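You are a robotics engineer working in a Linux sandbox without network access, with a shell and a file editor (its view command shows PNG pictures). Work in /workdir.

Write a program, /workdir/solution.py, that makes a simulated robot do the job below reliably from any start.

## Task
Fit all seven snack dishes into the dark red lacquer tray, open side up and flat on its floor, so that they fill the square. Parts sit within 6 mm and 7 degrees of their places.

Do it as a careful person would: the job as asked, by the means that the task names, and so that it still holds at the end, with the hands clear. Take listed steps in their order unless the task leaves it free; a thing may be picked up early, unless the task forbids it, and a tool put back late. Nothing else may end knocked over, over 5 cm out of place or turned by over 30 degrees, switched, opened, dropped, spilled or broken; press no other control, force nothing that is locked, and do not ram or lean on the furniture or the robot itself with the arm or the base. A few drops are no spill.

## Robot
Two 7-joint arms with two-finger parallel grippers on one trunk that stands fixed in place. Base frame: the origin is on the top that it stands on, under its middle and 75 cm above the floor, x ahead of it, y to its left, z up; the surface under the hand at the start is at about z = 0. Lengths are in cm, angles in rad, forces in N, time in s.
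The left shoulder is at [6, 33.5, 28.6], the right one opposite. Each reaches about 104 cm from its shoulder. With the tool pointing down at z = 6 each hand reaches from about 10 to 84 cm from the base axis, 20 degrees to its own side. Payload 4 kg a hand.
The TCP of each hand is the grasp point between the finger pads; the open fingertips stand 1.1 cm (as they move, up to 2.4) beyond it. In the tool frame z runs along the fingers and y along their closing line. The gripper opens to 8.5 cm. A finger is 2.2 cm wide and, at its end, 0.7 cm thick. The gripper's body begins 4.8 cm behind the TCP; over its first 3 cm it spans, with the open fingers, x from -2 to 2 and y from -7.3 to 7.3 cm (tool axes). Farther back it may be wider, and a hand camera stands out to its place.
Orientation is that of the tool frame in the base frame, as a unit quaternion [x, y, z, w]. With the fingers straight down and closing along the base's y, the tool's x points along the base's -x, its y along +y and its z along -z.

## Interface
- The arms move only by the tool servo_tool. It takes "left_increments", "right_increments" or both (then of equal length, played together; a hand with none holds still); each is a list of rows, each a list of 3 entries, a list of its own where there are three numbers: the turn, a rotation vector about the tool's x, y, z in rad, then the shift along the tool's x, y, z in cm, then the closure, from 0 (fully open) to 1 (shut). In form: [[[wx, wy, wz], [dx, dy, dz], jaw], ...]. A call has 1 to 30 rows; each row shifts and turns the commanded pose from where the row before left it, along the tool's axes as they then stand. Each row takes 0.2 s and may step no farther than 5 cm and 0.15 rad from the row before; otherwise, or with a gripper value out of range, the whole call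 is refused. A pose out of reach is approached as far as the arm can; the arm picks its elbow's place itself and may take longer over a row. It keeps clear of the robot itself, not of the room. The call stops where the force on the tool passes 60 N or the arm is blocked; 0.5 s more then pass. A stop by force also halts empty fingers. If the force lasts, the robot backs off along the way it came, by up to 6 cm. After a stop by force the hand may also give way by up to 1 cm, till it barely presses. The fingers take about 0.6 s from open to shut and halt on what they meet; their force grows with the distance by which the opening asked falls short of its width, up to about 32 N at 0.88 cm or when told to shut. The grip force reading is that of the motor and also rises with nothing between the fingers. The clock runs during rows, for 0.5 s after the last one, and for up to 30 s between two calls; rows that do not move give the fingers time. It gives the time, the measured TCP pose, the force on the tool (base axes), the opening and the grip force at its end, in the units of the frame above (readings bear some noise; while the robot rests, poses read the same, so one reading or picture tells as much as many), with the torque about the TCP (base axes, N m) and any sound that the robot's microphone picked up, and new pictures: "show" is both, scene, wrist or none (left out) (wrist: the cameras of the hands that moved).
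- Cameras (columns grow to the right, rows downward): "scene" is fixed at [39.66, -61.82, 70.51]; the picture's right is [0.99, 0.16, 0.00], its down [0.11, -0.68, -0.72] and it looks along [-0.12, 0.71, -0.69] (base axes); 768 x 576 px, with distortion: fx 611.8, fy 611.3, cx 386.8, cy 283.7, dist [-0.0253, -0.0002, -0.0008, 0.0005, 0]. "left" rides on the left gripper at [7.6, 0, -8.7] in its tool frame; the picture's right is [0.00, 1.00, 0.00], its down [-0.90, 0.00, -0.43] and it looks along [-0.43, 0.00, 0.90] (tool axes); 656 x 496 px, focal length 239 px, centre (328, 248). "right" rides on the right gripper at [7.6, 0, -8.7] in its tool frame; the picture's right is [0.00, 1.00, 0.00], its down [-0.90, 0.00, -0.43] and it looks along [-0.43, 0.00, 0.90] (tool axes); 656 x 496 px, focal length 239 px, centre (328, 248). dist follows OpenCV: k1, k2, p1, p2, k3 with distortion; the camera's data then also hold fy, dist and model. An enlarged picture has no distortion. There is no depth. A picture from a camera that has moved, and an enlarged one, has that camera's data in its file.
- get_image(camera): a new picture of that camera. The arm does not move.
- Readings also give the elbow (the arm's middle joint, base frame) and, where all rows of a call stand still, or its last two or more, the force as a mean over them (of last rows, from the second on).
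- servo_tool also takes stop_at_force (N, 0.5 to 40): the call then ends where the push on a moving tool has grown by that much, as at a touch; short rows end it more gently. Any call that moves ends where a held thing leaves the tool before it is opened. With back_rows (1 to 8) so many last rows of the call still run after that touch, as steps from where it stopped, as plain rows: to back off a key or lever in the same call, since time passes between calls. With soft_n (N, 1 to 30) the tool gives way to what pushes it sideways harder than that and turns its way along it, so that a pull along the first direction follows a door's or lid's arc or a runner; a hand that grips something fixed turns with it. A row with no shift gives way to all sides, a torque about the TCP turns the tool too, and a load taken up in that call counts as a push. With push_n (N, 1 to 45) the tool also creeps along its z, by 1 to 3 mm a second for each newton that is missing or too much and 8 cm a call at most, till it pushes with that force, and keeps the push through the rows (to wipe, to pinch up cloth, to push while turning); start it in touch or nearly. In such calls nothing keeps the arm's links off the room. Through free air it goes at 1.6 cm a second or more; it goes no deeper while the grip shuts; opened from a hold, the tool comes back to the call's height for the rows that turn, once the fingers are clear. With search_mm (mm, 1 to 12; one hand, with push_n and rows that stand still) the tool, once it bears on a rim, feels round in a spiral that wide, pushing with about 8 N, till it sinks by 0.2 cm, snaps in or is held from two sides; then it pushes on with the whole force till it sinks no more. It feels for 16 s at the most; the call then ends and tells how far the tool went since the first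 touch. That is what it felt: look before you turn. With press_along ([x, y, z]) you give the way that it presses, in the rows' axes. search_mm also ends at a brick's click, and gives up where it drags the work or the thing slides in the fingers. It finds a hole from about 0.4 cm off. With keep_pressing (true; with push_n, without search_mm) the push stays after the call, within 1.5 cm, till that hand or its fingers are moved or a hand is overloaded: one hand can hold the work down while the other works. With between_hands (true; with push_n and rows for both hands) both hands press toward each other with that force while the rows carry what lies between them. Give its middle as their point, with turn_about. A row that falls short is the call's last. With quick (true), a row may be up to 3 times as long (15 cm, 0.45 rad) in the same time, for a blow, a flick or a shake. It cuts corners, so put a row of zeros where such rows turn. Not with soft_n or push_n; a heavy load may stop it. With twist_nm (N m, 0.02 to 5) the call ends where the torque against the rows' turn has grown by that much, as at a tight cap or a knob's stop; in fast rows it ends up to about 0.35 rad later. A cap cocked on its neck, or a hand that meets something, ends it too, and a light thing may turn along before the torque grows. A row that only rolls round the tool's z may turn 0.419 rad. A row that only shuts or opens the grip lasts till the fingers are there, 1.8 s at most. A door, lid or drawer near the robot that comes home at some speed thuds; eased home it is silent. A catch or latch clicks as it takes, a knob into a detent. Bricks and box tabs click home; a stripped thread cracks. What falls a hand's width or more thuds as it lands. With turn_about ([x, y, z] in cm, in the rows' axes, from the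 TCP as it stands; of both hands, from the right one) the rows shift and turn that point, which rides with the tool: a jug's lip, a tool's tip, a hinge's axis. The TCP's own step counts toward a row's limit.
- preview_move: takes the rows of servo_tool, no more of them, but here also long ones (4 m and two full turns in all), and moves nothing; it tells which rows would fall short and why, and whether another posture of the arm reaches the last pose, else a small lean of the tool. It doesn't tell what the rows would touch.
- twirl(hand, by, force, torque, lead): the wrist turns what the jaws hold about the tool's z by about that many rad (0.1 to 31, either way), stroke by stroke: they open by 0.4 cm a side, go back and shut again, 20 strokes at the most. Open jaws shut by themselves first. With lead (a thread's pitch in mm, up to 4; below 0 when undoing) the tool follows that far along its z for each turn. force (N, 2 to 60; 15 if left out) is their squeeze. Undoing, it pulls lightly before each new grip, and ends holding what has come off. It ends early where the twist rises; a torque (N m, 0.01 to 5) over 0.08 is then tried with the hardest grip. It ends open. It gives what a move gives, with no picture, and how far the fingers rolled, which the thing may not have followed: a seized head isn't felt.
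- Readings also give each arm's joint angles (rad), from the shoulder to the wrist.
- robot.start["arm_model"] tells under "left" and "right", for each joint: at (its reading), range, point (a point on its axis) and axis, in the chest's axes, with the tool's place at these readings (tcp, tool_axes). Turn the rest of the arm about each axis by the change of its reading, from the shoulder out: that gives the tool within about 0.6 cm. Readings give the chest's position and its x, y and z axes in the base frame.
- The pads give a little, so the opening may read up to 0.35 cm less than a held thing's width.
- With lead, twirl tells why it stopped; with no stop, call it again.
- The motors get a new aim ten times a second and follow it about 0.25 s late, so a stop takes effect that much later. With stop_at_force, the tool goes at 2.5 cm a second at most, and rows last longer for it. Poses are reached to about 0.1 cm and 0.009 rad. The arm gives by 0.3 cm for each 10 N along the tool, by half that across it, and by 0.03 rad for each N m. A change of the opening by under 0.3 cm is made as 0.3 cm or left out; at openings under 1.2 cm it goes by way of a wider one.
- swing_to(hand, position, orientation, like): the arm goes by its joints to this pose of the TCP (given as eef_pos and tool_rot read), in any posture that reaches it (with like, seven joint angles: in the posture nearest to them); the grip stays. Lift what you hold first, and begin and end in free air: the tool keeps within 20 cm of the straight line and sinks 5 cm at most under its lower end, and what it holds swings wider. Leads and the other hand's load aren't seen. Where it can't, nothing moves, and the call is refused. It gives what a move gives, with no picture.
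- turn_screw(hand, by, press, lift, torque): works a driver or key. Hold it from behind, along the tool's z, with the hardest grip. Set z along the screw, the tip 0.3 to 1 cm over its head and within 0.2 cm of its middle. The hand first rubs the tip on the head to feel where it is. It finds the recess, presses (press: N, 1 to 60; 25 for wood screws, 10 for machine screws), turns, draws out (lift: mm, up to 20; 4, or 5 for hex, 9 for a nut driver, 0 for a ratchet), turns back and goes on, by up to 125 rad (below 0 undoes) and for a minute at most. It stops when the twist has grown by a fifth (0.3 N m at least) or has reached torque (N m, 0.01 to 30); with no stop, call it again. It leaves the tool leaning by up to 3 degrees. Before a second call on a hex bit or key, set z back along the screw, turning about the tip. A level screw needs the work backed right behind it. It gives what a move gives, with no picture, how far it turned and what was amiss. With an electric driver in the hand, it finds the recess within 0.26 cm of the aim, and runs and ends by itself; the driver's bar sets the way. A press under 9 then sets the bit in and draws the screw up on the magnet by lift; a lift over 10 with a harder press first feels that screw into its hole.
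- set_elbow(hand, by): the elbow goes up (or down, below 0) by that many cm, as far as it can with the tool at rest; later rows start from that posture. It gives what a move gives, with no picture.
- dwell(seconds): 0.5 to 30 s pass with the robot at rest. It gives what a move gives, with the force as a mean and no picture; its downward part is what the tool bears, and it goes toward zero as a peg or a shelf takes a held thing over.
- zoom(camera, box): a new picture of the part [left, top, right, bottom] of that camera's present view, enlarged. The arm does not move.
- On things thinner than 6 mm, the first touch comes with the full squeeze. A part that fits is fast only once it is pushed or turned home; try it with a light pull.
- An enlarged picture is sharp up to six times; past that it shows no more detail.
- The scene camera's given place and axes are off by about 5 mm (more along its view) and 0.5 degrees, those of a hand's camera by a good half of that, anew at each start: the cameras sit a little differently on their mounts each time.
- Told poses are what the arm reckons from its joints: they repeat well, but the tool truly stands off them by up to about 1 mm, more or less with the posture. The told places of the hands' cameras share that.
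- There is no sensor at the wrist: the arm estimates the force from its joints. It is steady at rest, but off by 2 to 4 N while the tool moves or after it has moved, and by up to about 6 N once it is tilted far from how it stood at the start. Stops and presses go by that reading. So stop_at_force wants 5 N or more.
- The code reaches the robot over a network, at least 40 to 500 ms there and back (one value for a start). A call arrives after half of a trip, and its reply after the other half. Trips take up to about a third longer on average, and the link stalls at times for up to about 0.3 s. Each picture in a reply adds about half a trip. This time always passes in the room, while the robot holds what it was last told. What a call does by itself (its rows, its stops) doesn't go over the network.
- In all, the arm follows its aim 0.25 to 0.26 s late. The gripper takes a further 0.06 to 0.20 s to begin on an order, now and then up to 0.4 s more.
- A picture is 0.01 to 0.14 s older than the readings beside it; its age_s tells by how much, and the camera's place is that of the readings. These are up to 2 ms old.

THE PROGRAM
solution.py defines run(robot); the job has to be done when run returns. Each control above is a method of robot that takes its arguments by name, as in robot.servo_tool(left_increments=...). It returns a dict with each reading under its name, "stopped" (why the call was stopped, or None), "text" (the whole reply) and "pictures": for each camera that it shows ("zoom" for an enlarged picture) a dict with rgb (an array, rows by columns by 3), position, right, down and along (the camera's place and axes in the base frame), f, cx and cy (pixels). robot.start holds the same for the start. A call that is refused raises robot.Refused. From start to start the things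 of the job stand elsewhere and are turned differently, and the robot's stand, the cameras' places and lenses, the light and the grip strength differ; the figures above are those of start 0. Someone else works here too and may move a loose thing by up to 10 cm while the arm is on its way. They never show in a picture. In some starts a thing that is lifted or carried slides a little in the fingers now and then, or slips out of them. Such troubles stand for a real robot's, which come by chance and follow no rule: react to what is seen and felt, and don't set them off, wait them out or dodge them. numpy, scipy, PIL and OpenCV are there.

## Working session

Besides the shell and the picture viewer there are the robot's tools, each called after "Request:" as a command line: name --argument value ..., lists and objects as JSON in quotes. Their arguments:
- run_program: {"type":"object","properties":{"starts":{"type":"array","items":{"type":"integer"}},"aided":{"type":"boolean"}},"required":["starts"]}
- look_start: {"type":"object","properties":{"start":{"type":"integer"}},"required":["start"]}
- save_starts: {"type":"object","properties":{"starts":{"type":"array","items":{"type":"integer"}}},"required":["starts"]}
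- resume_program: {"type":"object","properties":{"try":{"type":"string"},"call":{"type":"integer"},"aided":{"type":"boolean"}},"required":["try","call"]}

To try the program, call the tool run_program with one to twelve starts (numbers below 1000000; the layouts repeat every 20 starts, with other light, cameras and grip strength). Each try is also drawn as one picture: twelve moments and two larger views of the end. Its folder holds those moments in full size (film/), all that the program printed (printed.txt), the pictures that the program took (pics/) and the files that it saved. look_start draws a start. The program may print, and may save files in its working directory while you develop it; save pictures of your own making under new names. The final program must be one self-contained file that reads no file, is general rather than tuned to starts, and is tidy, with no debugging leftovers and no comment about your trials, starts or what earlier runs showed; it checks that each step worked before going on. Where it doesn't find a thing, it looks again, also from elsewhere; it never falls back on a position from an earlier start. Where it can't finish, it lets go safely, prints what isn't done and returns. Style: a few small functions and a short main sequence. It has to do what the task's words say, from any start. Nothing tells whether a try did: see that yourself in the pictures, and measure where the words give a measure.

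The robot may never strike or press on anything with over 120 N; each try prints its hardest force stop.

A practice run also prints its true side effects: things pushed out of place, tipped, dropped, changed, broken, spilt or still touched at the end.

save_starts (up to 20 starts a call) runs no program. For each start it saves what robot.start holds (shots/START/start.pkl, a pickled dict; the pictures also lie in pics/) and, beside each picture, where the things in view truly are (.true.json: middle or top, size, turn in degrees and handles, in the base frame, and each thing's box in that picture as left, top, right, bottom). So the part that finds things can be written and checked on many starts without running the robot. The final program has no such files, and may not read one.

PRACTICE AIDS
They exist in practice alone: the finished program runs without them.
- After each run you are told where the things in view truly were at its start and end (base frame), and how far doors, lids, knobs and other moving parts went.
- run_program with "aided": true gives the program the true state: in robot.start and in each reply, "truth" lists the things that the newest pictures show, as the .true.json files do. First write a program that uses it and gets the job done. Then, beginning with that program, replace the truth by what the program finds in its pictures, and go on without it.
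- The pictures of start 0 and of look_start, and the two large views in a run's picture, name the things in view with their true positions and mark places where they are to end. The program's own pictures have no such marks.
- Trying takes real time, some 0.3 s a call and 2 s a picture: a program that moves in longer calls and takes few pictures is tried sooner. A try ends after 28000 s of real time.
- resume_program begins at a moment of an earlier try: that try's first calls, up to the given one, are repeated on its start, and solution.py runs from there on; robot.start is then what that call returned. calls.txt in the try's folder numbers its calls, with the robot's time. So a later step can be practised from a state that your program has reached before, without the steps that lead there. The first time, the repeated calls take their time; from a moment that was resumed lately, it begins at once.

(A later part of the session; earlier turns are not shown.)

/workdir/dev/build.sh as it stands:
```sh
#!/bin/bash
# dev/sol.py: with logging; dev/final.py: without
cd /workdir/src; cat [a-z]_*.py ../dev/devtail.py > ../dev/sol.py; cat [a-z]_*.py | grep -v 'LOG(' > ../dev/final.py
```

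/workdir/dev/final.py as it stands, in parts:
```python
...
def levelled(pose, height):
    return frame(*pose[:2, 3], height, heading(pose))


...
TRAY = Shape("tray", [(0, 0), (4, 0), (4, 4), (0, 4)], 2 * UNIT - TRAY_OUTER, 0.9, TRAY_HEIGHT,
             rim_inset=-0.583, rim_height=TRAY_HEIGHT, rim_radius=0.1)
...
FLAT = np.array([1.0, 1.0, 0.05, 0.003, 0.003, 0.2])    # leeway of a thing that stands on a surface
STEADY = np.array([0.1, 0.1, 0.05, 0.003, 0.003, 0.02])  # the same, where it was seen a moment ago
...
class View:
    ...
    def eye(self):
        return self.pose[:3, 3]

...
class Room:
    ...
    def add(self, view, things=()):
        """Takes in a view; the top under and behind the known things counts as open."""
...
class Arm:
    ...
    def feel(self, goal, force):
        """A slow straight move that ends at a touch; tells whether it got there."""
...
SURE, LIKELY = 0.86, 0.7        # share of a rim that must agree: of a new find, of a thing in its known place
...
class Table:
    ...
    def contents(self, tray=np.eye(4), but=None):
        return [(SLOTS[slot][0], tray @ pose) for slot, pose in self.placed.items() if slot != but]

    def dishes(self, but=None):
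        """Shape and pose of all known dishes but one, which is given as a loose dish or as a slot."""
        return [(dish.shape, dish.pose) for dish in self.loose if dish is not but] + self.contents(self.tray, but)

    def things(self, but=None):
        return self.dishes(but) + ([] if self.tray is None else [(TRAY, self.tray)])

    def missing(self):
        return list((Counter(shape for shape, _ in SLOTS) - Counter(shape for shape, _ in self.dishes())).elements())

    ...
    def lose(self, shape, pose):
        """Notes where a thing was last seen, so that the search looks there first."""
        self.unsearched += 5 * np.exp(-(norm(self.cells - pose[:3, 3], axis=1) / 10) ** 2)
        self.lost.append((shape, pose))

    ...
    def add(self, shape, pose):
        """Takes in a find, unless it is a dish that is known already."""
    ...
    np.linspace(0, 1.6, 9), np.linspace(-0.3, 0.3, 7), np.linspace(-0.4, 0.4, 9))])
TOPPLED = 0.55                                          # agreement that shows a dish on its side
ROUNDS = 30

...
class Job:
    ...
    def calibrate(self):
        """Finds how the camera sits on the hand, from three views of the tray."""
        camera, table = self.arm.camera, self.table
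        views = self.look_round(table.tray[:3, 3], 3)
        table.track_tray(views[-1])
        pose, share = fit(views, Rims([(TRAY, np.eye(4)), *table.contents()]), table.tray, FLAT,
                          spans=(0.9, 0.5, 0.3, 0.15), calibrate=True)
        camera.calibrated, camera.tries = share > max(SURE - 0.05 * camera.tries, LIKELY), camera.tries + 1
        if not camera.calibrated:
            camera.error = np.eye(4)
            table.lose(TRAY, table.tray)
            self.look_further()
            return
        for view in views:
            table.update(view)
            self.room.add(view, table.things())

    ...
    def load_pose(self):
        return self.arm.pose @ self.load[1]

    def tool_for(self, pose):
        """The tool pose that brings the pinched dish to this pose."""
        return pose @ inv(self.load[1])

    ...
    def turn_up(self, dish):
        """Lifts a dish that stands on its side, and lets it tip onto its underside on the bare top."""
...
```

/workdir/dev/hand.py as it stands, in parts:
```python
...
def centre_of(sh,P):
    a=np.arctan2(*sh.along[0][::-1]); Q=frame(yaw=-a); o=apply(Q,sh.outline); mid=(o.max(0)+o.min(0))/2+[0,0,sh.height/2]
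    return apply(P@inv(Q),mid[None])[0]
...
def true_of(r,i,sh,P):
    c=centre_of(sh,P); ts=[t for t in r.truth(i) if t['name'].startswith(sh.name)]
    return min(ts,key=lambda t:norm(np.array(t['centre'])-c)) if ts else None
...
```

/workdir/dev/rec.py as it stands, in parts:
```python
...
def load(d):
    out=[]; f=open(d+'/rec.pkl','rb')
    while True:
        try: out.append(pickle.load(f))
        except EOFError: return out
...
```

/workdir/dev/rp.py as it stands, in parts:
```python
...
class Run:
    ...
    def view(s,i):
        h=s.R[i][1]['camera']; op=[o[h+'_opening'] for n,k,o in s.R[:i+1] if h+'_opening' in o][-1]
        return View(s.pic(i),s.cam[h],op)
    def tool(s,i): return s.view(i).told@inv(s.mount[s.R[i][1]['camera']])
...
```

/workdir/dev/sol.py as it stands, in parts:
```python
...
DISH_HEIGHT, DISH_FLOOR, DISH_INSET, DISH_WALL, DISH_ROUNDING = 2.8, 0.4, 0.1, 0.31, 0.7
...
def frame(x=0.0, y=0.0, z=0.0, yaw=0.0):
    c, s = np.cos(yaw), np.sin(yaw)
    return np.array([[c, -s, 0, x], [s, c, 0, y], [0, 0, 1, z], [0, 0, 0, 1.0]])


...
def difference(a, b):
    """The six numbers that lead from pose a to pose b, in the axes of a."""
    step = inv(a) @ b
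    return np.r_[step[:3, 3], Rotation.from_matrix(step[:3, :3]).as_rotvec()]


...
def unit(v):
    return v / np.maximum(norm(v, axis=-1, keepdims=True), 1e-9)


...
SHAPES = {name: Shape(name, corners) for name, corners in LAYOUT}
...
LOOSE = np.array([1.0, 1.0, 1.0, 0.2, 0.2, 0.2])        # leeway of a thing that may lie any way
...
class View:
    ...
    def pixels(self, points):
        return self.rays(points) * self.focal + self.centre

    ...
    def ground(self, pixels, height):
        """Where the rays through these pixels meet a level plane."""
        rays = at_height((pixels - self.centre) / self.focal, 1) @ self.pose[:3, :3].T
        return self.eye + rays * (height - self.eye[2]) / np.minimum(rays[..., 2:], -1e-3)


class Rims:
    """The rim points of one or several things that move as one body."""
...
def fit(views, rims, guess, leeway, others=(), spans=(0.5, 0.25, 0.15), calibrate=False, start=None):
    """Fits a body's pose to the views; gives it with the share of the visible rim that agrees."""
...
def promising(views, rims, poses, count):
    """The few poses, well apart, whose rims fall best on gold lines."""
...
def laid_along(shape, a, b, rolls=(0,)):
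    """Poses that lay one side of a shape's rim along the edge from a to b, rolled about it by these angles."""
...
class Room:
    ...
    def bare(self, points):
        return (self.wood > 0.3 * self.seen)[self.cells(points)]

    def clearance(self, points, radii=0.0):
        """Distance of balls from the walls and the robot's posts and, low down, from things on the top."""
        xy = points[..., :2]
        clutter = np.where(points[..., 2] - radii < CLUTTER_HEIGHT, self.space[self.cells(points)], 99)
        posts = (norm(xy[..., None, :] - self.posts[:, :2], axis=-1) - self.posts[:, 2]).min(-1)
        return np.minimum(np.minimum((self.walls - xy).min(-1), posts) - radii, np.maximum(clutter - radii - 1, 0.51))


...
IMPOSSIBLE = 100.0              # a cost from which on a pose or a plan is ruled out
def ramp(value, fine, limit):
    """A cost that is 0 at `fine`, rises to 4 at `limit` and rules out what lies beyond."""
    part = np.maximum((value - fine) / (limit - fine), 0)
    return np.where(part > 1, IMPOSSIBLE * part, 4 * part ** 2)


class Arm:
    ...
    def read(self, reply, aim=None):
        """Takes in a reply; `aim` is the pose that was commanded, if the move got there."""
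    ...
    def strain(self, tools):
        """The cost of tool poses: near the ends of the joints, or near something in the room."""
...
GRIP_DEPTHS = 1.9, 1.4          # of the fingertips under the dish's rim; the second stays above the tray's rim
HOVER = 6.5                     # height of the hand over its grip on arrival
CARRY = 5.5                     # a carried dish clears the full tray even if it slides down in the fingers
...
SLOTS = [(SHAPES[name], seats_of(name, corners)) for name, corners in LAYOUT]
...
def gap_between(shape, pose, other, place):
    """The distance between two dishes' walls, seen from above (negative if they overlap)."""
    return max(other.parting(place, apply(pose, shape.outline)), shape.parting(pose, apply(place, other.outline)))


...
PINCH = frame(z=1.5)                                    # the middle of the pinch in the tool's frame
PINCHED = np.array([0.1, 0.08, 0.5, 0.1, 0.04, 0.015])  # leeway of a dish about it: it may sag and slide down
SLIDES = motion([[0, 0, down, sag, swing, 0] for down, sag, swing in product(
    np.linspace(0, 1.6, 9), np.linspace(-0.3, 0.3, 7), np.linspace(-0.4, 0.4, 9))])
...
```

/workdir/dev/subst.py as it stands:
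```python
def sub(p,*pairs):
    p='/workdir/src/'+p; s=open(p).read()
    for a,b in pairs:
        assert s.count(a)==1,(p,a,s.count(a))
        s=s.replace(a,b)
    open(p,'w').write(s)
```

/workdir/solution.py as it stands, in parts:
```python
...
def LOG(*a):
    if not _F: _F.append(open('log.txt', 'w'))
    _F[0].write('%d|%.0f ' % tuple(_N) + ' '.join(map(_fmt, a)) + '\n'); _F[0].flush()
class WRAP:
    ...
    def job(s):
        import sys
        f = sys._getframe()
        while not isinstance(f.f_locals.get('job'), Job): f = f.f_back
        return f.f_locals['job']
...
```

View /tmp/q2.png

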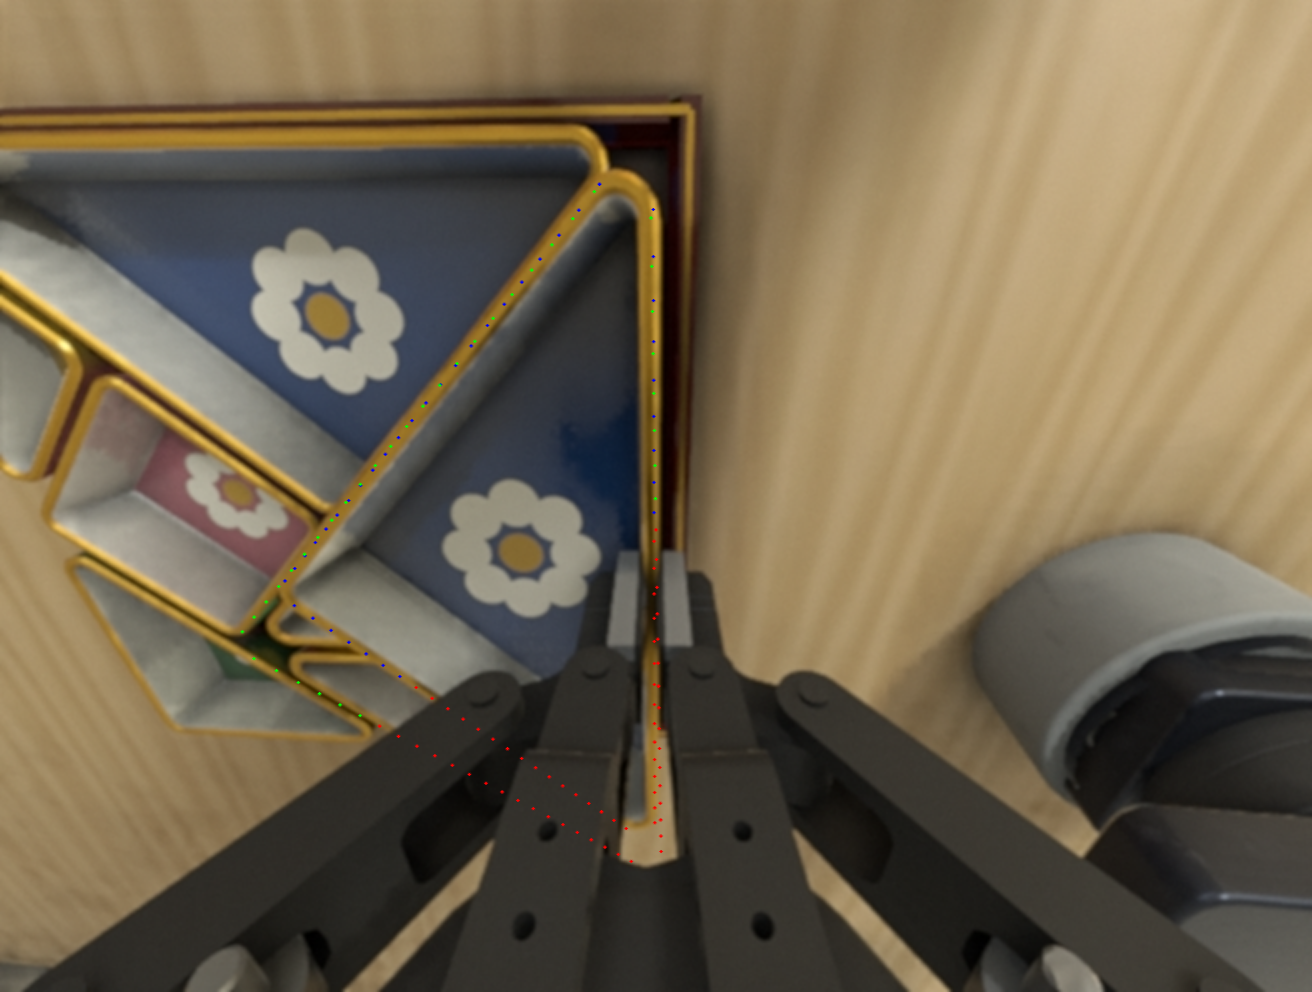

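```bash
cd /workdir/dev; cat hand.py; ls eps_* | tr '\n' ' '; ls /workdir/runs | tr '\n' ' '
```

```text
"""in-hand test set: python3 hand.py RUN..."""
from rp import *
import sys,pickle
def toolpose(o,h):
    P=frame(*o[h+'_eef_pos']); P[:3,:3]=Rotation.from_quat(o[h+'_tool_rot']).as_matrix(); return P
def centre_of(sh,P):
    a=np.arctan2(*sh.along[0][::-1]); Q=frame(yaw=-a); o=apply(Q,sh.outline); mid=(o.max(0)+o.min(0))/2+[0,0,sh.height/2]
    return apply(P@inv(Q),mid[None])[0]
def episodes(r):
    eps=[]; jaw={'left':.79,'right':.79}; last=None; cur=None
    for i,(n,k,o) in enumerate(r.R):
        if n=='get_image':
            last=i
            if cur is not None and k['camera']==cur['hand']: cur['views'].append(i)
        if n=='servo_tool' and 'refused' not in o:
            h='left' if 'left_increments' in k else 'right'; j=k[h+'_increments'][-1][2]
            if j==1 and jaw[h]<1:
                T=toolpose(o,h); ds=[t for t in r.truth(last) if 'dish' in t['name']]
                t=min(ds,key=lambda t:abs(truepose(t)[0].distance(truepose(t)[1],T[None,:3,3])[0]+.15)+.05*norm(np.array(t['centre'])-T[:3,3]))
                sh,P=truepose(t); P,s=fit([r.view(last)],Rims([(sh,np.eye(4))]),P,FLAT)
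                cur=dict(hand=h,shape=sh.name,held=inv(T)@P,views=[],at=i); eps.append(cur)
            if j<1 or (o.get('stopped') and 'left the tool' in o['stopped']): cur=None
            jaw[h]=j
    return eps
def true_of(r,i,sh,P):
    c=centre_of(sh,P); ts=[t for t in r.truth(i) if t['name'].startswith(sh.name)]
    return min(ts,key=lambda t:norm(np.array(t['centre'])-c)) if ts else None
if __name__=='__main__':
    for d in sys.argv[1:]:
        r=Run(d); eps=episodes(r); pickle.dump(eps,open(f'eps_{d}.pkl','wb'))
        for e in eps:
            sh=SHAPES[e['shape']]; s=''
            for i in e['views']:
                T=r.tool(i); P=T@e['held']; t=true_of(r,i,sh,P)
                if t: s+=f" {i}:{((np.array(t['centre'])-centre_of(sh,P))@T[:3,:3]).round(1)}t{t['tilt']}"
            print(d,e['at'],e['shape'],e['held'][:3,3].round(1),s)
eps_007_start0.pkl eps_008_start0.pkl eps_008_start17.pkl eps_008_start2.pkl eps_008_start4.pkl eps_012_start11.pkl eps_012_start12.pkl eps_012_start14.pkl eps_012_start15.pkl eps_013_start1.pkl eps_013_start16.pkl eps_013_start18.pkl eps_013_start19.pkl eps_013_start2.pkl eps_013_start4.pkl 002_start17 003_start0 004_start0 005_start1 005_start10 005_start12 005_start13 005_start2 005_start29 005_start36 005_start4 005_start5 005_start8 006_start0 007_start0 007_start1 008_start0 008_start17 008_start2 008_start4 009_start0 009_start17 009_start3 009_start6 010_start10 010_start7 010_start8 010_start9 011_start11 011_start12 011_start14 011_start15 012_start11 012_start12 012_start14 012_start15 013_start1 013_start16 013_start18 013_start19 013_start2 013_start4 014_start10 015_start10 016_start16 016_start3 017_start3 018_start18 018_start5 018_start7 019_start100 019_start101 019_start102 019_start103 019_start104 019_start105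 019_start106 019_start107 019_start108 019_start109 019_start110 019_start111 020_start105 020_start112 020_start113 020_start114 020_start115 020_start116 020_start117 020_start118 020_start119 020_start220 020_start222 020_start225 
```

```bash
cd /workdir/dev; R=$(ls /workdir/runs | grep -E '^0(19|20)'); (python3 hand.py $(echo $R | cut -d' ' -f1-12) >/dev/null & python3 hand.py $(echo $R | cut -d' ' -f13-) > /dev/null; wait)
cat > h5.py <<'E'
from hand import *
np.set_printoptions(precision=2,suppress=True,linewidth=200)
runs=sys.argv[2:]; out=[]
for d in runs:
    r=Run(d)
    for e in pickle.load(open(f'eps_{d}.pkl','rb')):
        sh=SHAPES[e['shape']]; held=e['held']; gripped=inv(PINCH)@e['held']; rims=Rims([(sh,gripped)])
        for i in e['views']:
            v=r.view(i); T=r.tool(i); t=true_of(r,i,sh,T@e['held'])
            if not(.2<v.opening<.6 and t): continue
            pinch=T@PINCH; last=T@held@inv(gripped)
            fits=[fit([v],rims,pinch,PINCHED,start=s) for s in [last,*promising([v],rims,pinch@SLIDES,3)]]
            rows=[]
            for p,s in fits:
                P=p@gripped; err=np.r_[(centre_of(sh,P)-t['centre'])@T[:3,:3],np.degrees(np.arccos(P[2,2]))-t['tilt']]
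                rows.append(np.r_[s,difference(last,p),difference(pinch,p),err])
            rows=np.array(rows); out.append((d,i,sh.name,rows))
            k=(rows[:,0]-0.1*norm(rows[:,1:7],axis=1)).argmax()
            if rows[k,0]>.6: held=inv(T)@fits[k][0]@gripped
pickle.dump(out,open(sys.argv[1],'wb'))
E
A=$(ls eps_0{08,12,13,19,20}* | sed 's/eps_//;s/.pkl//' | tr '\n' ' '); time (python3 h5.py /tmp/h5a.pkl $(echo $A | cut -d' ' -f1-19) & python3 h5.py /tmp/h5b.pkl $(echo $A | cut -d' ' -f20-); wait)
cat > h6.py <<'E'
import pickle, numpy as np
from numpy.linalg import norm
np.set_printoptions(precision=2,suppress=True,linewidth=200)
O=pickle.load(open('/tmp/h5a.pkl','rb'))+pickle.load(open('/tmp/h5b.pkl','rb')); print(len(O))
bad=lambda r: abs(r[13:16]).max()>.35 or abs(r[16])>3.5
for w in (0.03,.06,.1,.15,.2,.3):
    B=[(d,i,n) for d,i,n,R in O if bad(R[(R[:,0]-w*norm(R[:,1:7],axis=1)).argmax()])]
    print(w,len(B),B)
print('cases where the candidates differ')
for d,i,n,R in O:
    g=[r for r in R if not bad(r)]; b=[r for r in R if bad(r)]
    if g and b:
        g=max(g,key=lambda r:r[0]); b=max(b,key=lambda r:r[0])
        if g[0]-b[0]<.08 or norm(g[1:7])>.4: print(d,i,n,'good',round(g[0],2),round(norm(g[1:7]),2),'bad',round(b[0],2),round(norm(b[1:7]),2),b[7:13],b[13:])
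E
python3 h6.py
```

```text
1113
0.03 27 [('012_start11', 120, 'slanted'), ('012_start11', 129, 'medium'), ('012_start11', 168, 'large'), ('012_start11', 175, 'large'), ('012_start11', 177, 'large'), ('012_start11', 180, 'large'), ('012_start12', 34, 'small'), ('012_start12', 131, 'small'), ('012_start12', 134, 'small'), ('012_start12', 136, 'small'), ('012_start12', 138, 'small'), ('012_start12', 141, 'small'), ('012_start14', 87, 'medium'), ('012_start14', 90, 'medium'), ('012_start14', 92, 'medium'), ('012_start14', 95, 'medium'), ('012_start15', 199, 'slanted'), ('012_start15', 236, 'slanted'), ('012_start15', 240, 'slanted'), ('012_start15', 242, 'slanted'), ('012_start15', 245, 'slanted'), ('013_start4', 176, 'large'), ('020_start115', 86, 'small'), ('020_start118', 165, 'large'), ('020_start118', 169, 'large'), ('020_start118', 173, 'large'), ('020_start225', 136, 'small')]
0.06 23 [('012_start11', 120, 'slanted'), ('012_start11', 129, 'medium'), ('012_start11', 168, 'large'), ('012_start11', 175, 'large'), ('012_start11', 177, 'large'), ('012_start11', 180, 'large'), ('012_start12', 34, 'small'), ('012_start12', 131, 'small'), ('012_start12', 134, 'small'), ('012_start12', 136, 'small'), ('012_start12', 138, 'small'), ('012_start12', 141, 'small'), ('012_start14', 87, 'medium'), ('012_start14', 90, 'medium'), ('012_start14', 92, 'medium'), ('012_start14', 95, 'medium'), ('012_start15', 199, 'slanted'), ('012_start15', 236, 'slanted'), ('012_start15', 240, 'slanted'), ('012_start15', 242, 'slanted'), ('012_start15', 245, 'slanted'), ('013_start4', 176, 'large'), ('020_start225', 136, 'small')]
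0.1 23 [('012_start11', 120, 'slanted'), ('012_start11', 129, 'medium'), ('012_start11', 168, 'large'), ('012_start11', 175, 'large'), ('012_start11', 177, 'large'), ('012_start11', 180, 'large'), ('012_start12', 34, 'small'), ('012_start12', 131, 'small'), ('012_start12', 134, 'small'), ('012_start12', 136, 'small'), ('012_start12', 138, 'small'), ('012_start12', 141, 'small'), ('012_start14', 87, 'medium'), ('012_start14', 90, 'medium'), ('012_start14', 92, 'medium'), ('012_start14', 95, 'medium'), ('012_start15', 199, 'slanted'), ('012_start15', 236, 'slanted'), ('012_start15', 240, 'slanted'), ('012_start15', 242, 'slanted'), ('012_start15', 245, 'slanted'), ('013_start4', 176, 'large'), ('020_start225', 136, 'small')]
0.15 23 [('012_start11', 120, 'slanted'), ('012_start11', 129, 'medium'), ('012_start11', 168, 'large'), ('012_start11', 175, 'large'), ('012_start11', 177, 'large'), ('012_start11', 180, 'large'), ('012_start12', 34, 'small'), ('012_start12', 131, 'small'), ('012_start12', 134, 'small'), ('012_start12', 136, 'small'), ('012_start12', 138, 'small'), ('012_start12', 141, 'small'), ('012_start14', 87, 'medium'), ('012_start14', 90, 'medium'), ('012_start14', 92, 'medium'), ('012_start14', 95, 'medium'), ('012_start15', 199, 'slanted'), ('012_start15', 236, 'slanted'), ('012_start15', 240, 'slanted'), ('012_start15', 242, 'slanted'), ('012_start15', 245, 'slanted'), ('013_start4', 176, 'large'), ('020_start225', 136, 'small')]
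0.2 24 [('008_start0', 32, 'medium'), ('012_start11', 120, 'slanted'), ('012_start11', 129, 'medium'), ('012_start11', 168, 'large'), ('012_start11', 175, 'large'), ('012_start11', 177, 'large'), ('012_start11', 180, 'large'), ('012_start12', 34, 'small'), ('012_start12', 131, 'small'), ('012_start12', 134, 'small'), ('012_start12', 136, 'small'), ('012_start12', 138, 'small'), ('012_start12', 141, 'small'), ('012_start14', 87, 'medium'), ('012_start14', 90, 'medium'), ('012_start14', 92, 'medium'), ('012_start14', 95, 'medium'), ('012_start15', 199, 'slanted'), ('012_start15', 236, 'slanted'), ('012_start15', 240, 'slanted'), ('012_start15', 242, 'slanted'), ('012_start15', 245, 'slanted'), ('013_start4', 176, 'large'), ('020_start225', 136, 'small')]
0.3 24 [('008_start0', 32, 'medium'), ('012_start11', 120, 'slanted'), ('012_start11', 129, 'medium'), ('012_start11', 168, 'large'), ('012_start11', 175, 'large'), ('012_start11', 177, 'large'), ('012_start11', 180, 'large'), ('012_start12', 34, 'small'), ('012_start12', 131, 'small'), ('012_start12', 134, 'small'), ('012_start12', 136, 'small'), ('012_start12', 138, 'small'), ('012_start12', 141, 'small'), ('012_start14', 87, 'medium'), ('012_start14', 90, 'medium'), ('012_start14', 92, 'medium'), ('012_start14', 95, 'medium'), ('012_start15', 199, 'slanted'), ('012_start15', 236, 'slanted'), ('012_start15', 240, 'slanted'), ('012_start15', 242, 'slanted'), ('012_start15', 245, 'slanted'), ('013_start4', 176, 'large'), ('020_start225', 136, 'small')]
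cases where the candidates differ
008_start0 32 medium good 0.89 1.38 bad 0.67 0.19 [ 0.08 -0.04  0.07 -0.07 -0.02  0.  ] [  0.4    0.44  -2.41 -10.87]
008_start0 51 slanted good 1.0 0.1 bad 1.0 0.13 [-0.12 -0.01  0.06 -0.    0.    0.  ] [-0.09  0.02  0.21 -3.6 ]
012_start11 203 small good 0.93 0.04 bad 0.87 0.51 [ 0.17  0.1  -0.43 -0.08 -0.07 -0.01] [ 0.24  0.12 -0.53  6.06]
012_start12 174 small good 1.0 0.28 bad 1.0 0.3 [-0.01  0.02  0.3   0.    0.   -0.  ] [-0.17 -0.15  0.35  0.41]
012_start14 109 small good 0.75 0.2 bad 0.68 0.59 [ 0.1   0.03  0.62  0.08 -0.02 -0.01] [ 0.04 -0.1   0.72  4.91]
013_start1 178 square good 0.97 0.02 bad 0.95 0.35 [ 0.09  0.04 -0.26 -0.07 -0.   -0.01] [ 0.02  0.23 -0.52  4.7 ]
013_start18 177 large good 1.0 0.07 bad 1.0 0.77 [-0.14  0.12 -0.73  0.07 -0.01 -0.01] [-0.41 -0.11 -1.05  3.63]
013_start19 130 large good 1.0 0.04 bad 0.98 0.4 [-0.05 -0.07  0.05  0.   -0.02  0.01] [-0.27 -0.04 -0.4   1.44]
013_start4 151 large good 1.0 0.01 bad 0.92 0.64 [ 0.31  0.04  0.53 -0.08 -0.08 -0.02] [0.37 0.14 0.3  6.88]
019_start102 189 large good 0.85 0.02 bad 0.79 0.72 [-0.18 -0.04 -0.63 -0.13 -0.02  0.01] [-0.3   0.11 -1.19  6.3 ]
019_start102 192 large good 0.98 0.02 bad 0.97 0.61 [-0.08 -0.04 -0.53 -0.02 -0.03  0.01] [-0.23 -0.   -0.57  1.68]
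019_start105 195 large good 1.0 0.03 bad 1.0 0.37 [-0.06 -0.04 -0.03  0.02 -0.03 -0.  ] [-0.15 -0.   -0.43  2.08]
019_start106 179 small good 0.94 0.02 bad 0.95 0.4 [ 0.32 -0.15  0.04  0.07 -0.1   0.02] [ 0.31 -0.21  0.    7.09]
019_start108 172 large good 1.0 0.05 bad 0.97 0.66 [-0.08  0.1  -0.58  0.08  0.   -0.01] [-0.21 -0.12 -0.96  3.59]
019_start108 174 large good 1.0 0.02 bad 1.0 0.65 [-0.11  0.09 -0.57  0.13 -0.   -0.01] [-0.26 -0.08 -1.19  6.38]
019_start110 106 small good 0.87 0.07 bad 0.87 0.37 [ 0.05  0.    0.37  0.05 -0.   -0.01] [ 0.08 -0.11  0.61  3.84]
019_start111 111 square good 0.97 0.31 bad 0.97 0.34 [-0.14 -0.07  0.3   0.   -0.01  0.01] [-0.17  0.1   0.35  0.73]
019_start111 182 large good 1.0 0.02 bad 0.97 0.36 [-0.04 -0.03 -0.31  0.01 -0.03  0.  ] [ 0.   -0.02 -0.37  2.03]
020_start115 86 small good 0.87 0.01 bad 0.88 0.42 [ 0.31 -0.13  0.11  0.06 -0.11  0.02] [ 0.37 -0.25  0.01  6.86]
020_start118 165 large good 0.98 0.08 bad 1.0 0.71 [-0.11  0.12 -0.77  0.09 -0.01 -0.01] [-0.32 -0.08 -1.15  4.67]
020_start118 169 large good 0.98 0.08 bad 1.0 0.61 [-0.12  0.12 -0.76  0.08 -0.02 -0.01] [-0.32 -0.11 -1.14  5.25]
020_start118 173 large good 0.98 0.03 bad 1.0 0.58 [-0.11  0.12 -0.7   0.09 -0.   -0.01] [-0.24 -0.11 -1.12  4.06]
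020_start118 205 large good 0.98 0.15 bad 0.97 0.69 [-0.12  0.1  -0.67  0.1  -0.01 -0.01] [-0.2  -0.11 -1.13  4.69]
020_start119 123 small good 0.93 0.02 bad 0.94 0.36 [ 0.33 -0.12  0.22  0.06 -0.11  0.02] [ 0.17 -0.29  0.14  7.29]
020_start225 136 small good 0.73 0.2 bad 0.8 0.29 [ 0.06  0.02  0.27 -0.06 -0.04 -0.  ] [-0.03  0.11  0.2   4.  ]
real	0m37.080s
user	1m11.137s
sys	0m1.377s
```

```bash
cd /workdir/dev; sed -n 1,12p ../runs/020_start118/calls.txt | cut -c1-200; grep -il 'left the tool' ../runs/020*/calls.txt; grep -h 'left the tool' ../runs/020*/log.txt | cut -c1-220 | head -3; awk 'length>120{print FILENAME":"FNR": "length}' ../src/*.py | wc -l; awk 'length>120{print FNR": "length": "$0}' final.py; python3 -m pyflakes final.py 2>&1 | head; grep -n 'LOG(' ../src/*.py | cut -c1-150
```

```text
1 1.4 s servo_tool
2 2.8 s servo_tool
3 5.1 s swing_to
4 7.7 s swing_to
5 10.2 s swing_to
6 12.3 s servo_tool
7 12.4 s get_image
8 15.7 s servo_tool
9 15.9 s get_image
10 19.2 s servo_tool
11 19.4 s get_image
12 23.8 s servo_tool
56|86 STOPPED servo_tool stopped in row 6 (right hand): the held thing left the tool; the commanded pose is now the measured one
35|75 STOPPED servo_tool stopped in row 5 (left hand): the held thing left the tool; the commanded pose is now the measured one
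84|122 STOPPED servo_tool stopped in row 5 (right hand): the held thing left the tool; the commanded pose is now the measured one
14
111: 123:         self.flower, self.flower_radius = np.r_[incentre, DISH_FLOOR], 0.68 * (lengths @ self.reach / lengths.sum() - 0.71)
265: 126:     return across, offsets[middles][best] - 0.6 * pixel * merged, band[np.arange(len(best)), best] * np.maximum(15 * pixel, 1)
400: 126:     poses = [pose for pixels in view.edges for pose in laid_along(shape, *view.ground(pixels[::-1], level + shape.rim[0, 2]))]
427: 126:     fits = [fit(views, rims, guess, LOOSE, others, spans=(0.7, 0.5, 0.3, 0.2)) for guess in promising(views, rims, poses, 25)]
740: 125:         for depth, shift, flip, tilt in product(GRIP_DEPTHS, (0, -1.5, 1.5, -3, 3), (0, np.pi), (0, -0.2, 0.2, -0.38, 0.38)):
758: 121:     tool, down = frame(*outline[outline[:, 2] > outline[:, 2].max() - 0.5].mean(0)), unit(across * across[2] - [0, 0, 1])
1147: 125:         if step.cost < IMPOSSIBLE and all(gap_between(step.dish.shape, table.tray @ step.seat, other.shape, other.pose) > 0.1
1158: 133:         spots = np.array([frame(x, y, 0, turn * np.pi / 4) for x in range(6, 80, 3) for y in range(-42, 70, 3) for turn in range(8)])
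1161: 127:         costs = (arm.strain(spots @ lean @ inv(held)) + ramp(gaps, 4, 1.5) + ramp(self.room.clearance(outlines).min(1), 5, 1.5)
1162: 126:                  + ramp(self.room.bare(outlines).mean(1), 0.95, 0.6) + 0.03 * norm(spots[:, :3, 3] - arm.pose[:3, 3], axis=1))
1176: 128:         fits = [fit([view], rims, pinch, PINCHED, start=start) for start in [last, *promising([view], rims, pinch @ SLIDES, 3)]]
1243: 122:         neighbours = [(other, table.placed.get(key, seats[0])) for key, (other, seats) in enumerate(SLOTS) if key != slot]
python3.13: No module named pyflakes
../src/e_arm.py:152:        LOG('raise elbow', self.elbow, self.posture(self.pose)[4], self.joints, like)
../src/g_table.py:56:        LOG('lose', shape.name, pose[:3, 3])
../src/g_table.py:62:        LOG('take out', slot, self.placed[slot][:3, 3])
../src/g_table.py:69:        LOG('  found', shape.name, pose[:3, 3], heading(pose), pose[2, 2])
../src/g_table.py:82:            LOG('  tray', share, difference(self.tray, pose))
../src/g_table.py:87:            LOG('  bare tray', share, difference(self.tray, pose))
../src/g_table.py:92:        LOG('  tray detect', [round(s, 2) for s, _ in found[:2]])
../src/g_table.py:106:        LOG('  track', shape.name, shown, share, difference(pose, fitted))
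../src/h_job.py:36:            LOG('switch to', arm.hand)
../src/h_job.py:65:        LOG('calibrate', self.arm.hand, share, pose[:3, 3], difference(np.eye(4), camera.error))
../src/h_job.py:85:        LOG('search', [s.name for s in self.table.missing()], arm, poses[best][:3, 3], heading(poses[best]))
../src/h_job.py:99:            LOG('fallen', seek.__name__, shape.name, share, found is not None and (found[:3, 3], found[:3, 2]))
../src/h_job.py:137:            LOG('inspect', slot, share, difference(table.tray @ table.placed[slot], pose))
../src/h_job.py:159:        LOG('plan', [round(c, 1) for c, _ in plans], [(s.dish.shape.name, s.slot, s.arm.hand[0], round(s.cost, 1)) for s in plans[
../src/h_job.py:191:        LOG('  held', share, difference(pinch, pose), 'SLID' * int(norm(difference(last, pose)[:3]) > 0.3 or share < 0.7))
../src/h_job.py:220:        LOG('gripped', arm.opening, difference(dish.pose @ grip, arm.pose))
../src/h_job.py:249:            LOG('line up', error, difference(arm.aim, arm.pose))
../src/h_job.py:261:        LOG('seat', seat[:2, 3], min(gap_between(shape, seat, *n) for n in neighbours))
../src/h_job.py:270:            LOG('down', difference(seat, pose), shape.heights(pose).max())
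../src/h_job.py:291:            LOG('put aside', spot[:3, 3], heading(spot))
../src/h_job.py:308:        LOG('turn up', shape.name, share, spot[:3, 3], spot[:3, 2], costs.min())
../src/h_job.py:317:        LOG('across', arm.opening)
../src/h_job.py:334:        LOG('transfer', step.dish.shape.name, step.slot, step.arm.hand, step.grip, step.cost, step.seat is None)
../src/h_job.py:351:    robot = WRAP(robot)  # LOG(
```

```bash
cd /workdir/dev; ls ../src; cp -r ../src ../src_bak_ctx5; cat subst.py; cat > e1.py <<'E'
from subst import sub
import glob,os
names={os.path.basename(f)[0]:os.path.basename(f) for f in glob.glob('../src/*.py')}
def where(t):
    fs=[os.path.basename(f) for f in glob.glob('../src/*.py') if t in open(f).read()]
    assert len(fs)==1,(t,fs); return fs[0]
def S(a,b): sub(where(a),(a,b))
S('''        self.flower, self.flower_radius = np.r_[incentre, DISH_FLOOR], 0.68 * (lengths @ self.reach / lengths.sum() - 0.71)
''','''        self.flower = np.r_[incentre, DISH_FLOOR]
        self.flower_radius = 0.68 * (lengths @ self.reach / lengths.sum() - 0.71)
''')
S('''    return across, offsets[middles][best] - 0.6 * pixel * merged, band[np.arange(len(best)), best] * np.maximum(15 * pixel, 1)
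''','''    contrast = band[np.arange(len(best)), best] * np.maximum(15 * pixel, 1)
    return across, offsets[middles][best] - 0.6 * pixel * merged, contrast
''')
S('''    poses = [pose for pixels in view.edges for pose in laid_along(shape, *view.ground(pixels[::-1], level + shape.rim[0, 2]))]
''','''    poses = [pose for pixels in view.edges
             for pose in laid_along(shape, *view.ground(pixels[::-1], level + shape.rim[0, 2]))]
''')
S('''    fits = [fit(views, rims, guess, LOOSE, others, spans=(0.7, 0.5, 0.3, 0.2)) for guess in promising(views, rims, poses, 25)]
''','''    fits = [fit(views, rims, guess, LOOSE, others, spans=(0.7, 0.5, 0.3, 0.2))
            for guess in promising(views, rims, poses, 25)]
''')
S('''        for depth, shift, flip, tilt in product(GRIP_DEPTHS, (0, -1.5, 1.5, -3, 3), (0, np.pi), (0, -0.2, 0.2, -0.38, 0.38)):
''','''        for depth, shift, flip, tilt in product(GRIP_DEPTHS, GRIP_SHIFTS, (0, np.pi), GRIP_TILTS):
''')
S('''HOVER = 6.5 ''','''GRIP_SHIFTS = 0, -1.5, 1.5, -3, 3
GRIP_TILTS = 0, -0.2, 0.2, -0.38, 0.38
HOVER = 6.5 ''')
S('''    tool, down = frame(*outline[outline[:, 2] > outline[:, 2].max() - 0.5].mean(0)), unit(across * across[2] - [0, 0, 1])
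''','''    tool = frame(*outline[outline[:, 2] > outline[:, 2].max() - 0.5].mean(0))
    down = unit(across * across[2] - [0, 0, 1])
''')
S('''        if step.cost < IMPOSSIBLE and all(gap_between(step.dish.shape, table.tray @ step.seat, other.shape, other.pose) > 0.1
                                          for other in urgent - {step.dish}):
''','''        seat_free = all(gap_between(step.dish.shape, table.tray @ step.seat, other.shape, other.pose) > 0.1
                        for other in urgent - {step.dish})
        if step.cost < IMPOSSIBLE and seat_free:
''')
S('''        spots = np.array([frame(x, y, 0, turn * np.pi / 4) for x in range(6, 80, 3) for y in range(-42, 70, 3) for turn in range(8)])
''','''        spots = np.array([frame(x, y, 0, turn * np.pi / 4)
                          for x, y, turn in product(range(6, 80, 3), range(-42, 70, 3), range(8))])
''')
S('''        costs = (arm.strain(spots @ lean @ inv(held)) + ramp(gaps, 4, 1.5) + ramp(self.room.clearance(outlines).min(1), 5, 1.5)
                 + ramp(self.room.bare(outlines).mean(1), 0.95, 0.6) + 0.03 * norm(spots[:, :3, 3] - arm.pose[:3, 3], axis=1))
''','''        costs = (arm.strain(spots @ lean @ inv(held)) + 0.03 * norm(spots[:, :3, 3] - arm.pose[:3, 3], axis=1)
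                 + ramp(gaps, 4, 1.5) + ramp(self.room.clearance(outlines).min(1), 5, 1.5)
                 + ramp(self.room.bare(outlines).mean(1), 0.95, 0.6))
''')
S('''        fits = [fit([view], rims, pinch, PINCHED, start=start) for start in [last, *promising([view], rims, pinch @ SLIDES, 3)]]
        pose, share = max(fits, key=lambda item: item[1] - 0.03 * norm(difference(last, item[0])))
''','''        fits = [fit([view], rims, pinch, PINCHED, start=start)
                for start in [last, *promising([view], rims, pinch @ SLIDES, 3)]]
        pose, share = max(fits, key=lambda item: item[1] - 0.1 * norm(difference(last, item[0])))
''')
S('''        neighbours = [(other, table.placed.get(key, seats[0])) for key, (other, seats) in enumerate(SLOTS) if key != slot]
''','''        neighbours = [(other, table.placed.get(key, seats[0]))
                      for key, (other, seats) in enumerate(SLOTS) if key != slot]
''')
E
python3 e1.py; sed -n '/def look_for_lost/,/def search/p;/def put_aside/,/def turn_up/p;/^def run/,$p' ../src/h_job.py; sed -n '/def track_tray/,/def refit/p' ../src/g_table.py
```

```text
a_head.py
b_geom.py
c_see.py
d_room.py
e_arm.py
f_plan.py
g_table.py
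h_job.py
def sub(p,*pairs):
    p='/workdir/src/'+p; s=open(p).read()
    for a,b in pairs:
        assert s.count(a)==1,(p,a,s.count(a))
        s=s.replace(a,b)
    open(p,'w').write(s)
    def look_for_lost(self, shape, pose, all_round):
        """Looks closely where a dish was last seen; it may have fallen and lie tilted."""
        table = self.table
        views = self.look_round(pose[:3, 3], 4, 12) if all_round else self.look_round(pose[:3, 3])
        for view in views:
            table.track_tray(view)
            table.find(view)
        for seek, enough in ((detect_tilted, 0.78), (detect_toppled, TOPPLED)):
            share, found = seek(views, shape, pose[:3, 3], table.things()) if shape in table.missing() else (0, None)
            LOG('fallen', seek.__name__, shape.name, share, found is not None and (found[:3, 3], found[:3, 2]))
            if share > enough:
                table.add(shape, found)
        for view in views:
            table.update(view)

    def search(self):
    def put_aside(self):
        """Sets the dish down on the bare top if it is still in the fingers, and notes where to seek it."""
        arm, shape = self.arm, self.load[0]
        arm.set_jaw(SHUT)
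        if arm.holding():
            spot = self.free_spot()
            LOG('put aside', spot[:3, 3], heading(spot))
            arm.move(raised(arm.aim, max(CARRY - shape.heights(self.load_pose()).min(), 0)), pace=1.0)
            self.carry(spot)
        if arm.holding():
            self.see_load(arm.look())
            arm.feel(self.tool_for(levelled(self.load_pose(), -0.5)), 7)
        self.table.lose(shape, self.load_pose())
        self.let_go()

    def turn_up(self, dish):
def run(robot):
    robot = WRAP(robot)  # LOG(
    job = Job(robot)
    try:
        for _ in range(ROUNDS):
            job.search()
            upright = [dish for dish in job.table.loose if dish.pose[2, 2] < 0.3]
            if upright:
                job.turn_up(upright[0])
            elif job.table.loose:
                job.transfer(job.next_step())
            elif job.inspect():
                print("Done: all seven dishes sit in the tray.")
                break
        else:
            raise GiveUp("too many attempts failed")
    except (GiveUp, robot.Refused) as reason:
        if job.load:
            job.put_aside()
        print(f"Not done: {len(job.table.placed)} of {len(SLOTS)} dishes sit in the tray; {reason}.")
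    job.arm.rise(21)
    def track_tray(self, view, held=()):
        """Fits the tray with all that sits in it, seeking it anew if need be; tells whether it is seen."""
        rims, others = Rims([(TRAY, np.eye(4)), *self.contents()]), [(d.shape, d.pose) for d in self.loose] + list(held)
        leeway = FLAT if view.camera.calibrated else ROUGH
        if self.tray is not None:
            pose, share = fit([view], rims, self.tray, STEADY if held else leeway, others)
            LOG('  tray', share, difference(self.tray, pose))
            if share > LIKELY:
                self.tray = levelled(pose, 0)
                return True
            pose, share = fit([view], Rims([(TRAY, np.eye(4))]), self.tray, STEADY, self.dishes())
            LOG('  bare tray', share, difference(self.tray, pose))
            if share > LIKELY and not held:
                self.disturbed = True
                return True
        found = detect(view, TRAY, 0, leeway, others, self.contents())
        LOG('  tray detect', [round(s, 2) for s, _ in found[:2]])
        if not found or found[0][0] < LIKELY:
            return False
        turns = [levelled(found[0][1], 0) @ frame(yaw=turn * np.pi / 2) for turn in range(4)]
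        self.tray = turns[0] if self.tray is None else max(turns, key=lambda pose: pose[:3, 0] @ self.tray[:3, 0])
        return True

    def refit(self, view, shape, pose, but, spans=(0.5, 0.25, 0.15)):
```

```bash
cd /workdir/dev; cat > e2.py <<'E'
from subst import sub
sub('h_job.py',
('''        for seek, enough in ((detect_tilted, 0.78), (detect_toppled, TOPPLED)):
            share, found = seek(views, shape, pose[:3, 3], table.things()) if shape in table.missing() else (0, None)
            LOG('fallen', seek.__name__, shape.name, share, found is not None and (found[:3, 3], found[:3, 2]))
            if share > enough:
                table.add(shape, found)
''','''        for seek, enough in ((detect_tilted, TILTED), (detect_toppled, TOPPLED)):
            if shape in table.missing():
                share, found = seek(views, shape, pose[:3, 3], table.things())
                LOG('fallen', seek.__name__, shape.name, share, found is not None and (found[:3, 3], found[:3, 2]))
                if share > enough:
                    table.add(shape, found)
'''),
('''TOPPLED = 0.55                                          # agreement that shows a dish on its side
''','''TILTED, TOPPLED = 0.78, 0.55                            # agreement that shows a dish lying aslant, or on its side
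'''),
('''            arm.feel(self.tool_for(levelled(self.load_pose(), -0.5)), 7)
        self.table.lose(shape, self.load_pose())
''','''            arm.feel(self.tool_for(levelled(self.load_pose(), -0.5)), 7)
            print(f"A {shape.name} dish is set down for a new grip.")
        else:
            print(f"A {shape.name} dish has slipped from the fingers and is sought.")
        self.table.lose(shape, self.load_pose())
'''),
('''            upright = [dish for dish in job.table.loose if dish.pose[2, 2] < 0.3]
            if upright:
                job.turn_up(upright[0])
''','''            toppled = [dish for dish in job.table.loose if dish.pose[2, 2] < 0.3]
            if toppled:
                job.turn_up(toppled[0])
'''))
sub('g_table.py',
('''        rims, others = Rims([(TRAY, np.eye(4)), *self.contents()]), [(d.shape, d.pose) for d in self.loose] + list(held)
''','''        rims = Rims([(TRAY, np.eye(4)), *self.contents()])
        others = [(dish.shape, dish.pose) for dish in self.loose] + list(held)
'''),
('''            pose, share = fit([view], Rims([(TRAY, np.eye(4))]), self.tray, STEADY, self.dishes())
            LOG('  bare tray', share, difference(self.tray, pose))
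            if share > LIKELY and not held:
                self.disturbed = True
''','''            if not held and fit([view], Rims([(TRAY, np.eye(4))]), self.tray, STEADY, self.dishes())[1] > LIKELY:
                LOG('  bare tray')
                self.disturbed = True       # the tray stands as it did, but a dish in it has moved
'''))
E
python3 e2.py; ./build.sh; awk 'length>120{print FNR": "length}' final.py; grep -nE 'LOG|WRAP|open\(|start[0-9 ]' final.py; cat > lint.py <<'E'
import ast,sys,re
src=open('final.py').read(); t=ast.parse(src)
words=re.findall(r'\w+',src)
from collections import Counter
C=Counter(words)
for n in ast.walk(t):
    if isinstance(n,(ast.FunctionDef,ast.ClassDef)) and C[n.name]<2: print('unused def',n.name)
    if isinstance(n,ast.Name) and isinstance(n.ctx,ast.Store) and C[n.id]<2: print('unused',n.id)
    if isinstance(n,ast.Attribute) and isinstance(n.ctx,ast.Store) and C[n.attr]<2: print('unused attr',n.attr)
    if isinstance(n,ast.alias) and C[n.asname or n.name]<2: print('unused import',n.name)
    if isinstance(n,ast.FunctionDef):
        st={x.id for x in ast.walk(n) if isinstance(x,ast.Name) and isinstance(x.ctx,ast.Store)}|{a.arg for a in n.args.args}
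        ld={x.id for x in ast.walk(n) if isinstance(x,ast.Name) and isinstance(x.ctx,ast.Load)}
        u=st-ld-{'_','self'}
        if u: print(n.name,'unused locals',u)
E
python3 lint.py; cp final.py ../solution.py; python3 -c "import sys; sys.path.insert(0,'..'); import solution; print('ok')"; rm -rf ../__pycache__
```

```text
312:    camera, pose = views[0].camera, guess if start is None else start
335:    for view, start in product(views, range(0, len(poses), 5000)):
336:        points = apply(poses[start:start + 5000], marks)
337:        shown = rims.facing(view, poses[start:start + 5000], points)
338:        scores[start:start + 5000] += np.where(shown, view.sample(view.ridge, points), 0.3).mean(1)
363:        side = inv(frame(*(start + end) / 2, shape.rim[0, 2], np.arctan2(along[1], along[0])))
604:        roll = self.sense * self.joints[6] if start is self.aim else rolls[0]
608:        first, last = start @ pivot, goal @ pivot
650:        start = self.aim
654:        reached = start @ motion(way * (difference(start, self.pose)[:3] @ way[:3]) / (way[:3] @ way[:3]))
734:    for start in range(len(corners)):
1188:                for start in [last, *promising([view], rims, pinch @ SLIDES, 3)]]
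calibrate unused locals {'pose'}
ok
```

```bash
cd /workdir/dev; python3 - <<'E'
from subst import sub
sub('h_job.py',
('''        pose, share = fit(views, Rims([(TRAY, np.eye(4)), *table.contents()]), table.tray, FLAT,
                          spans=(0.9, 0.5, 0.3, 0.15), calibrate=True)''','''        _, share = fit(views, Rims([(TRAY, np.eye(4)), *table.contents()]), table.tray, FLAT,
                       spans=(0.9, 0.5, 0.3, 0.15), calibrate=True)'''),
("self.arm.hand, share, pose[:3, 3], difference","self.arm.hand, share, table.tray[:3, 3], difference"))
E
./build.sh; python3 lint.py; cp final.py ../solution.py; md5sum ../solution.py
```

```text
df907e4f2e7168662dbd251bd8aaa4a8  ../solution.py
```

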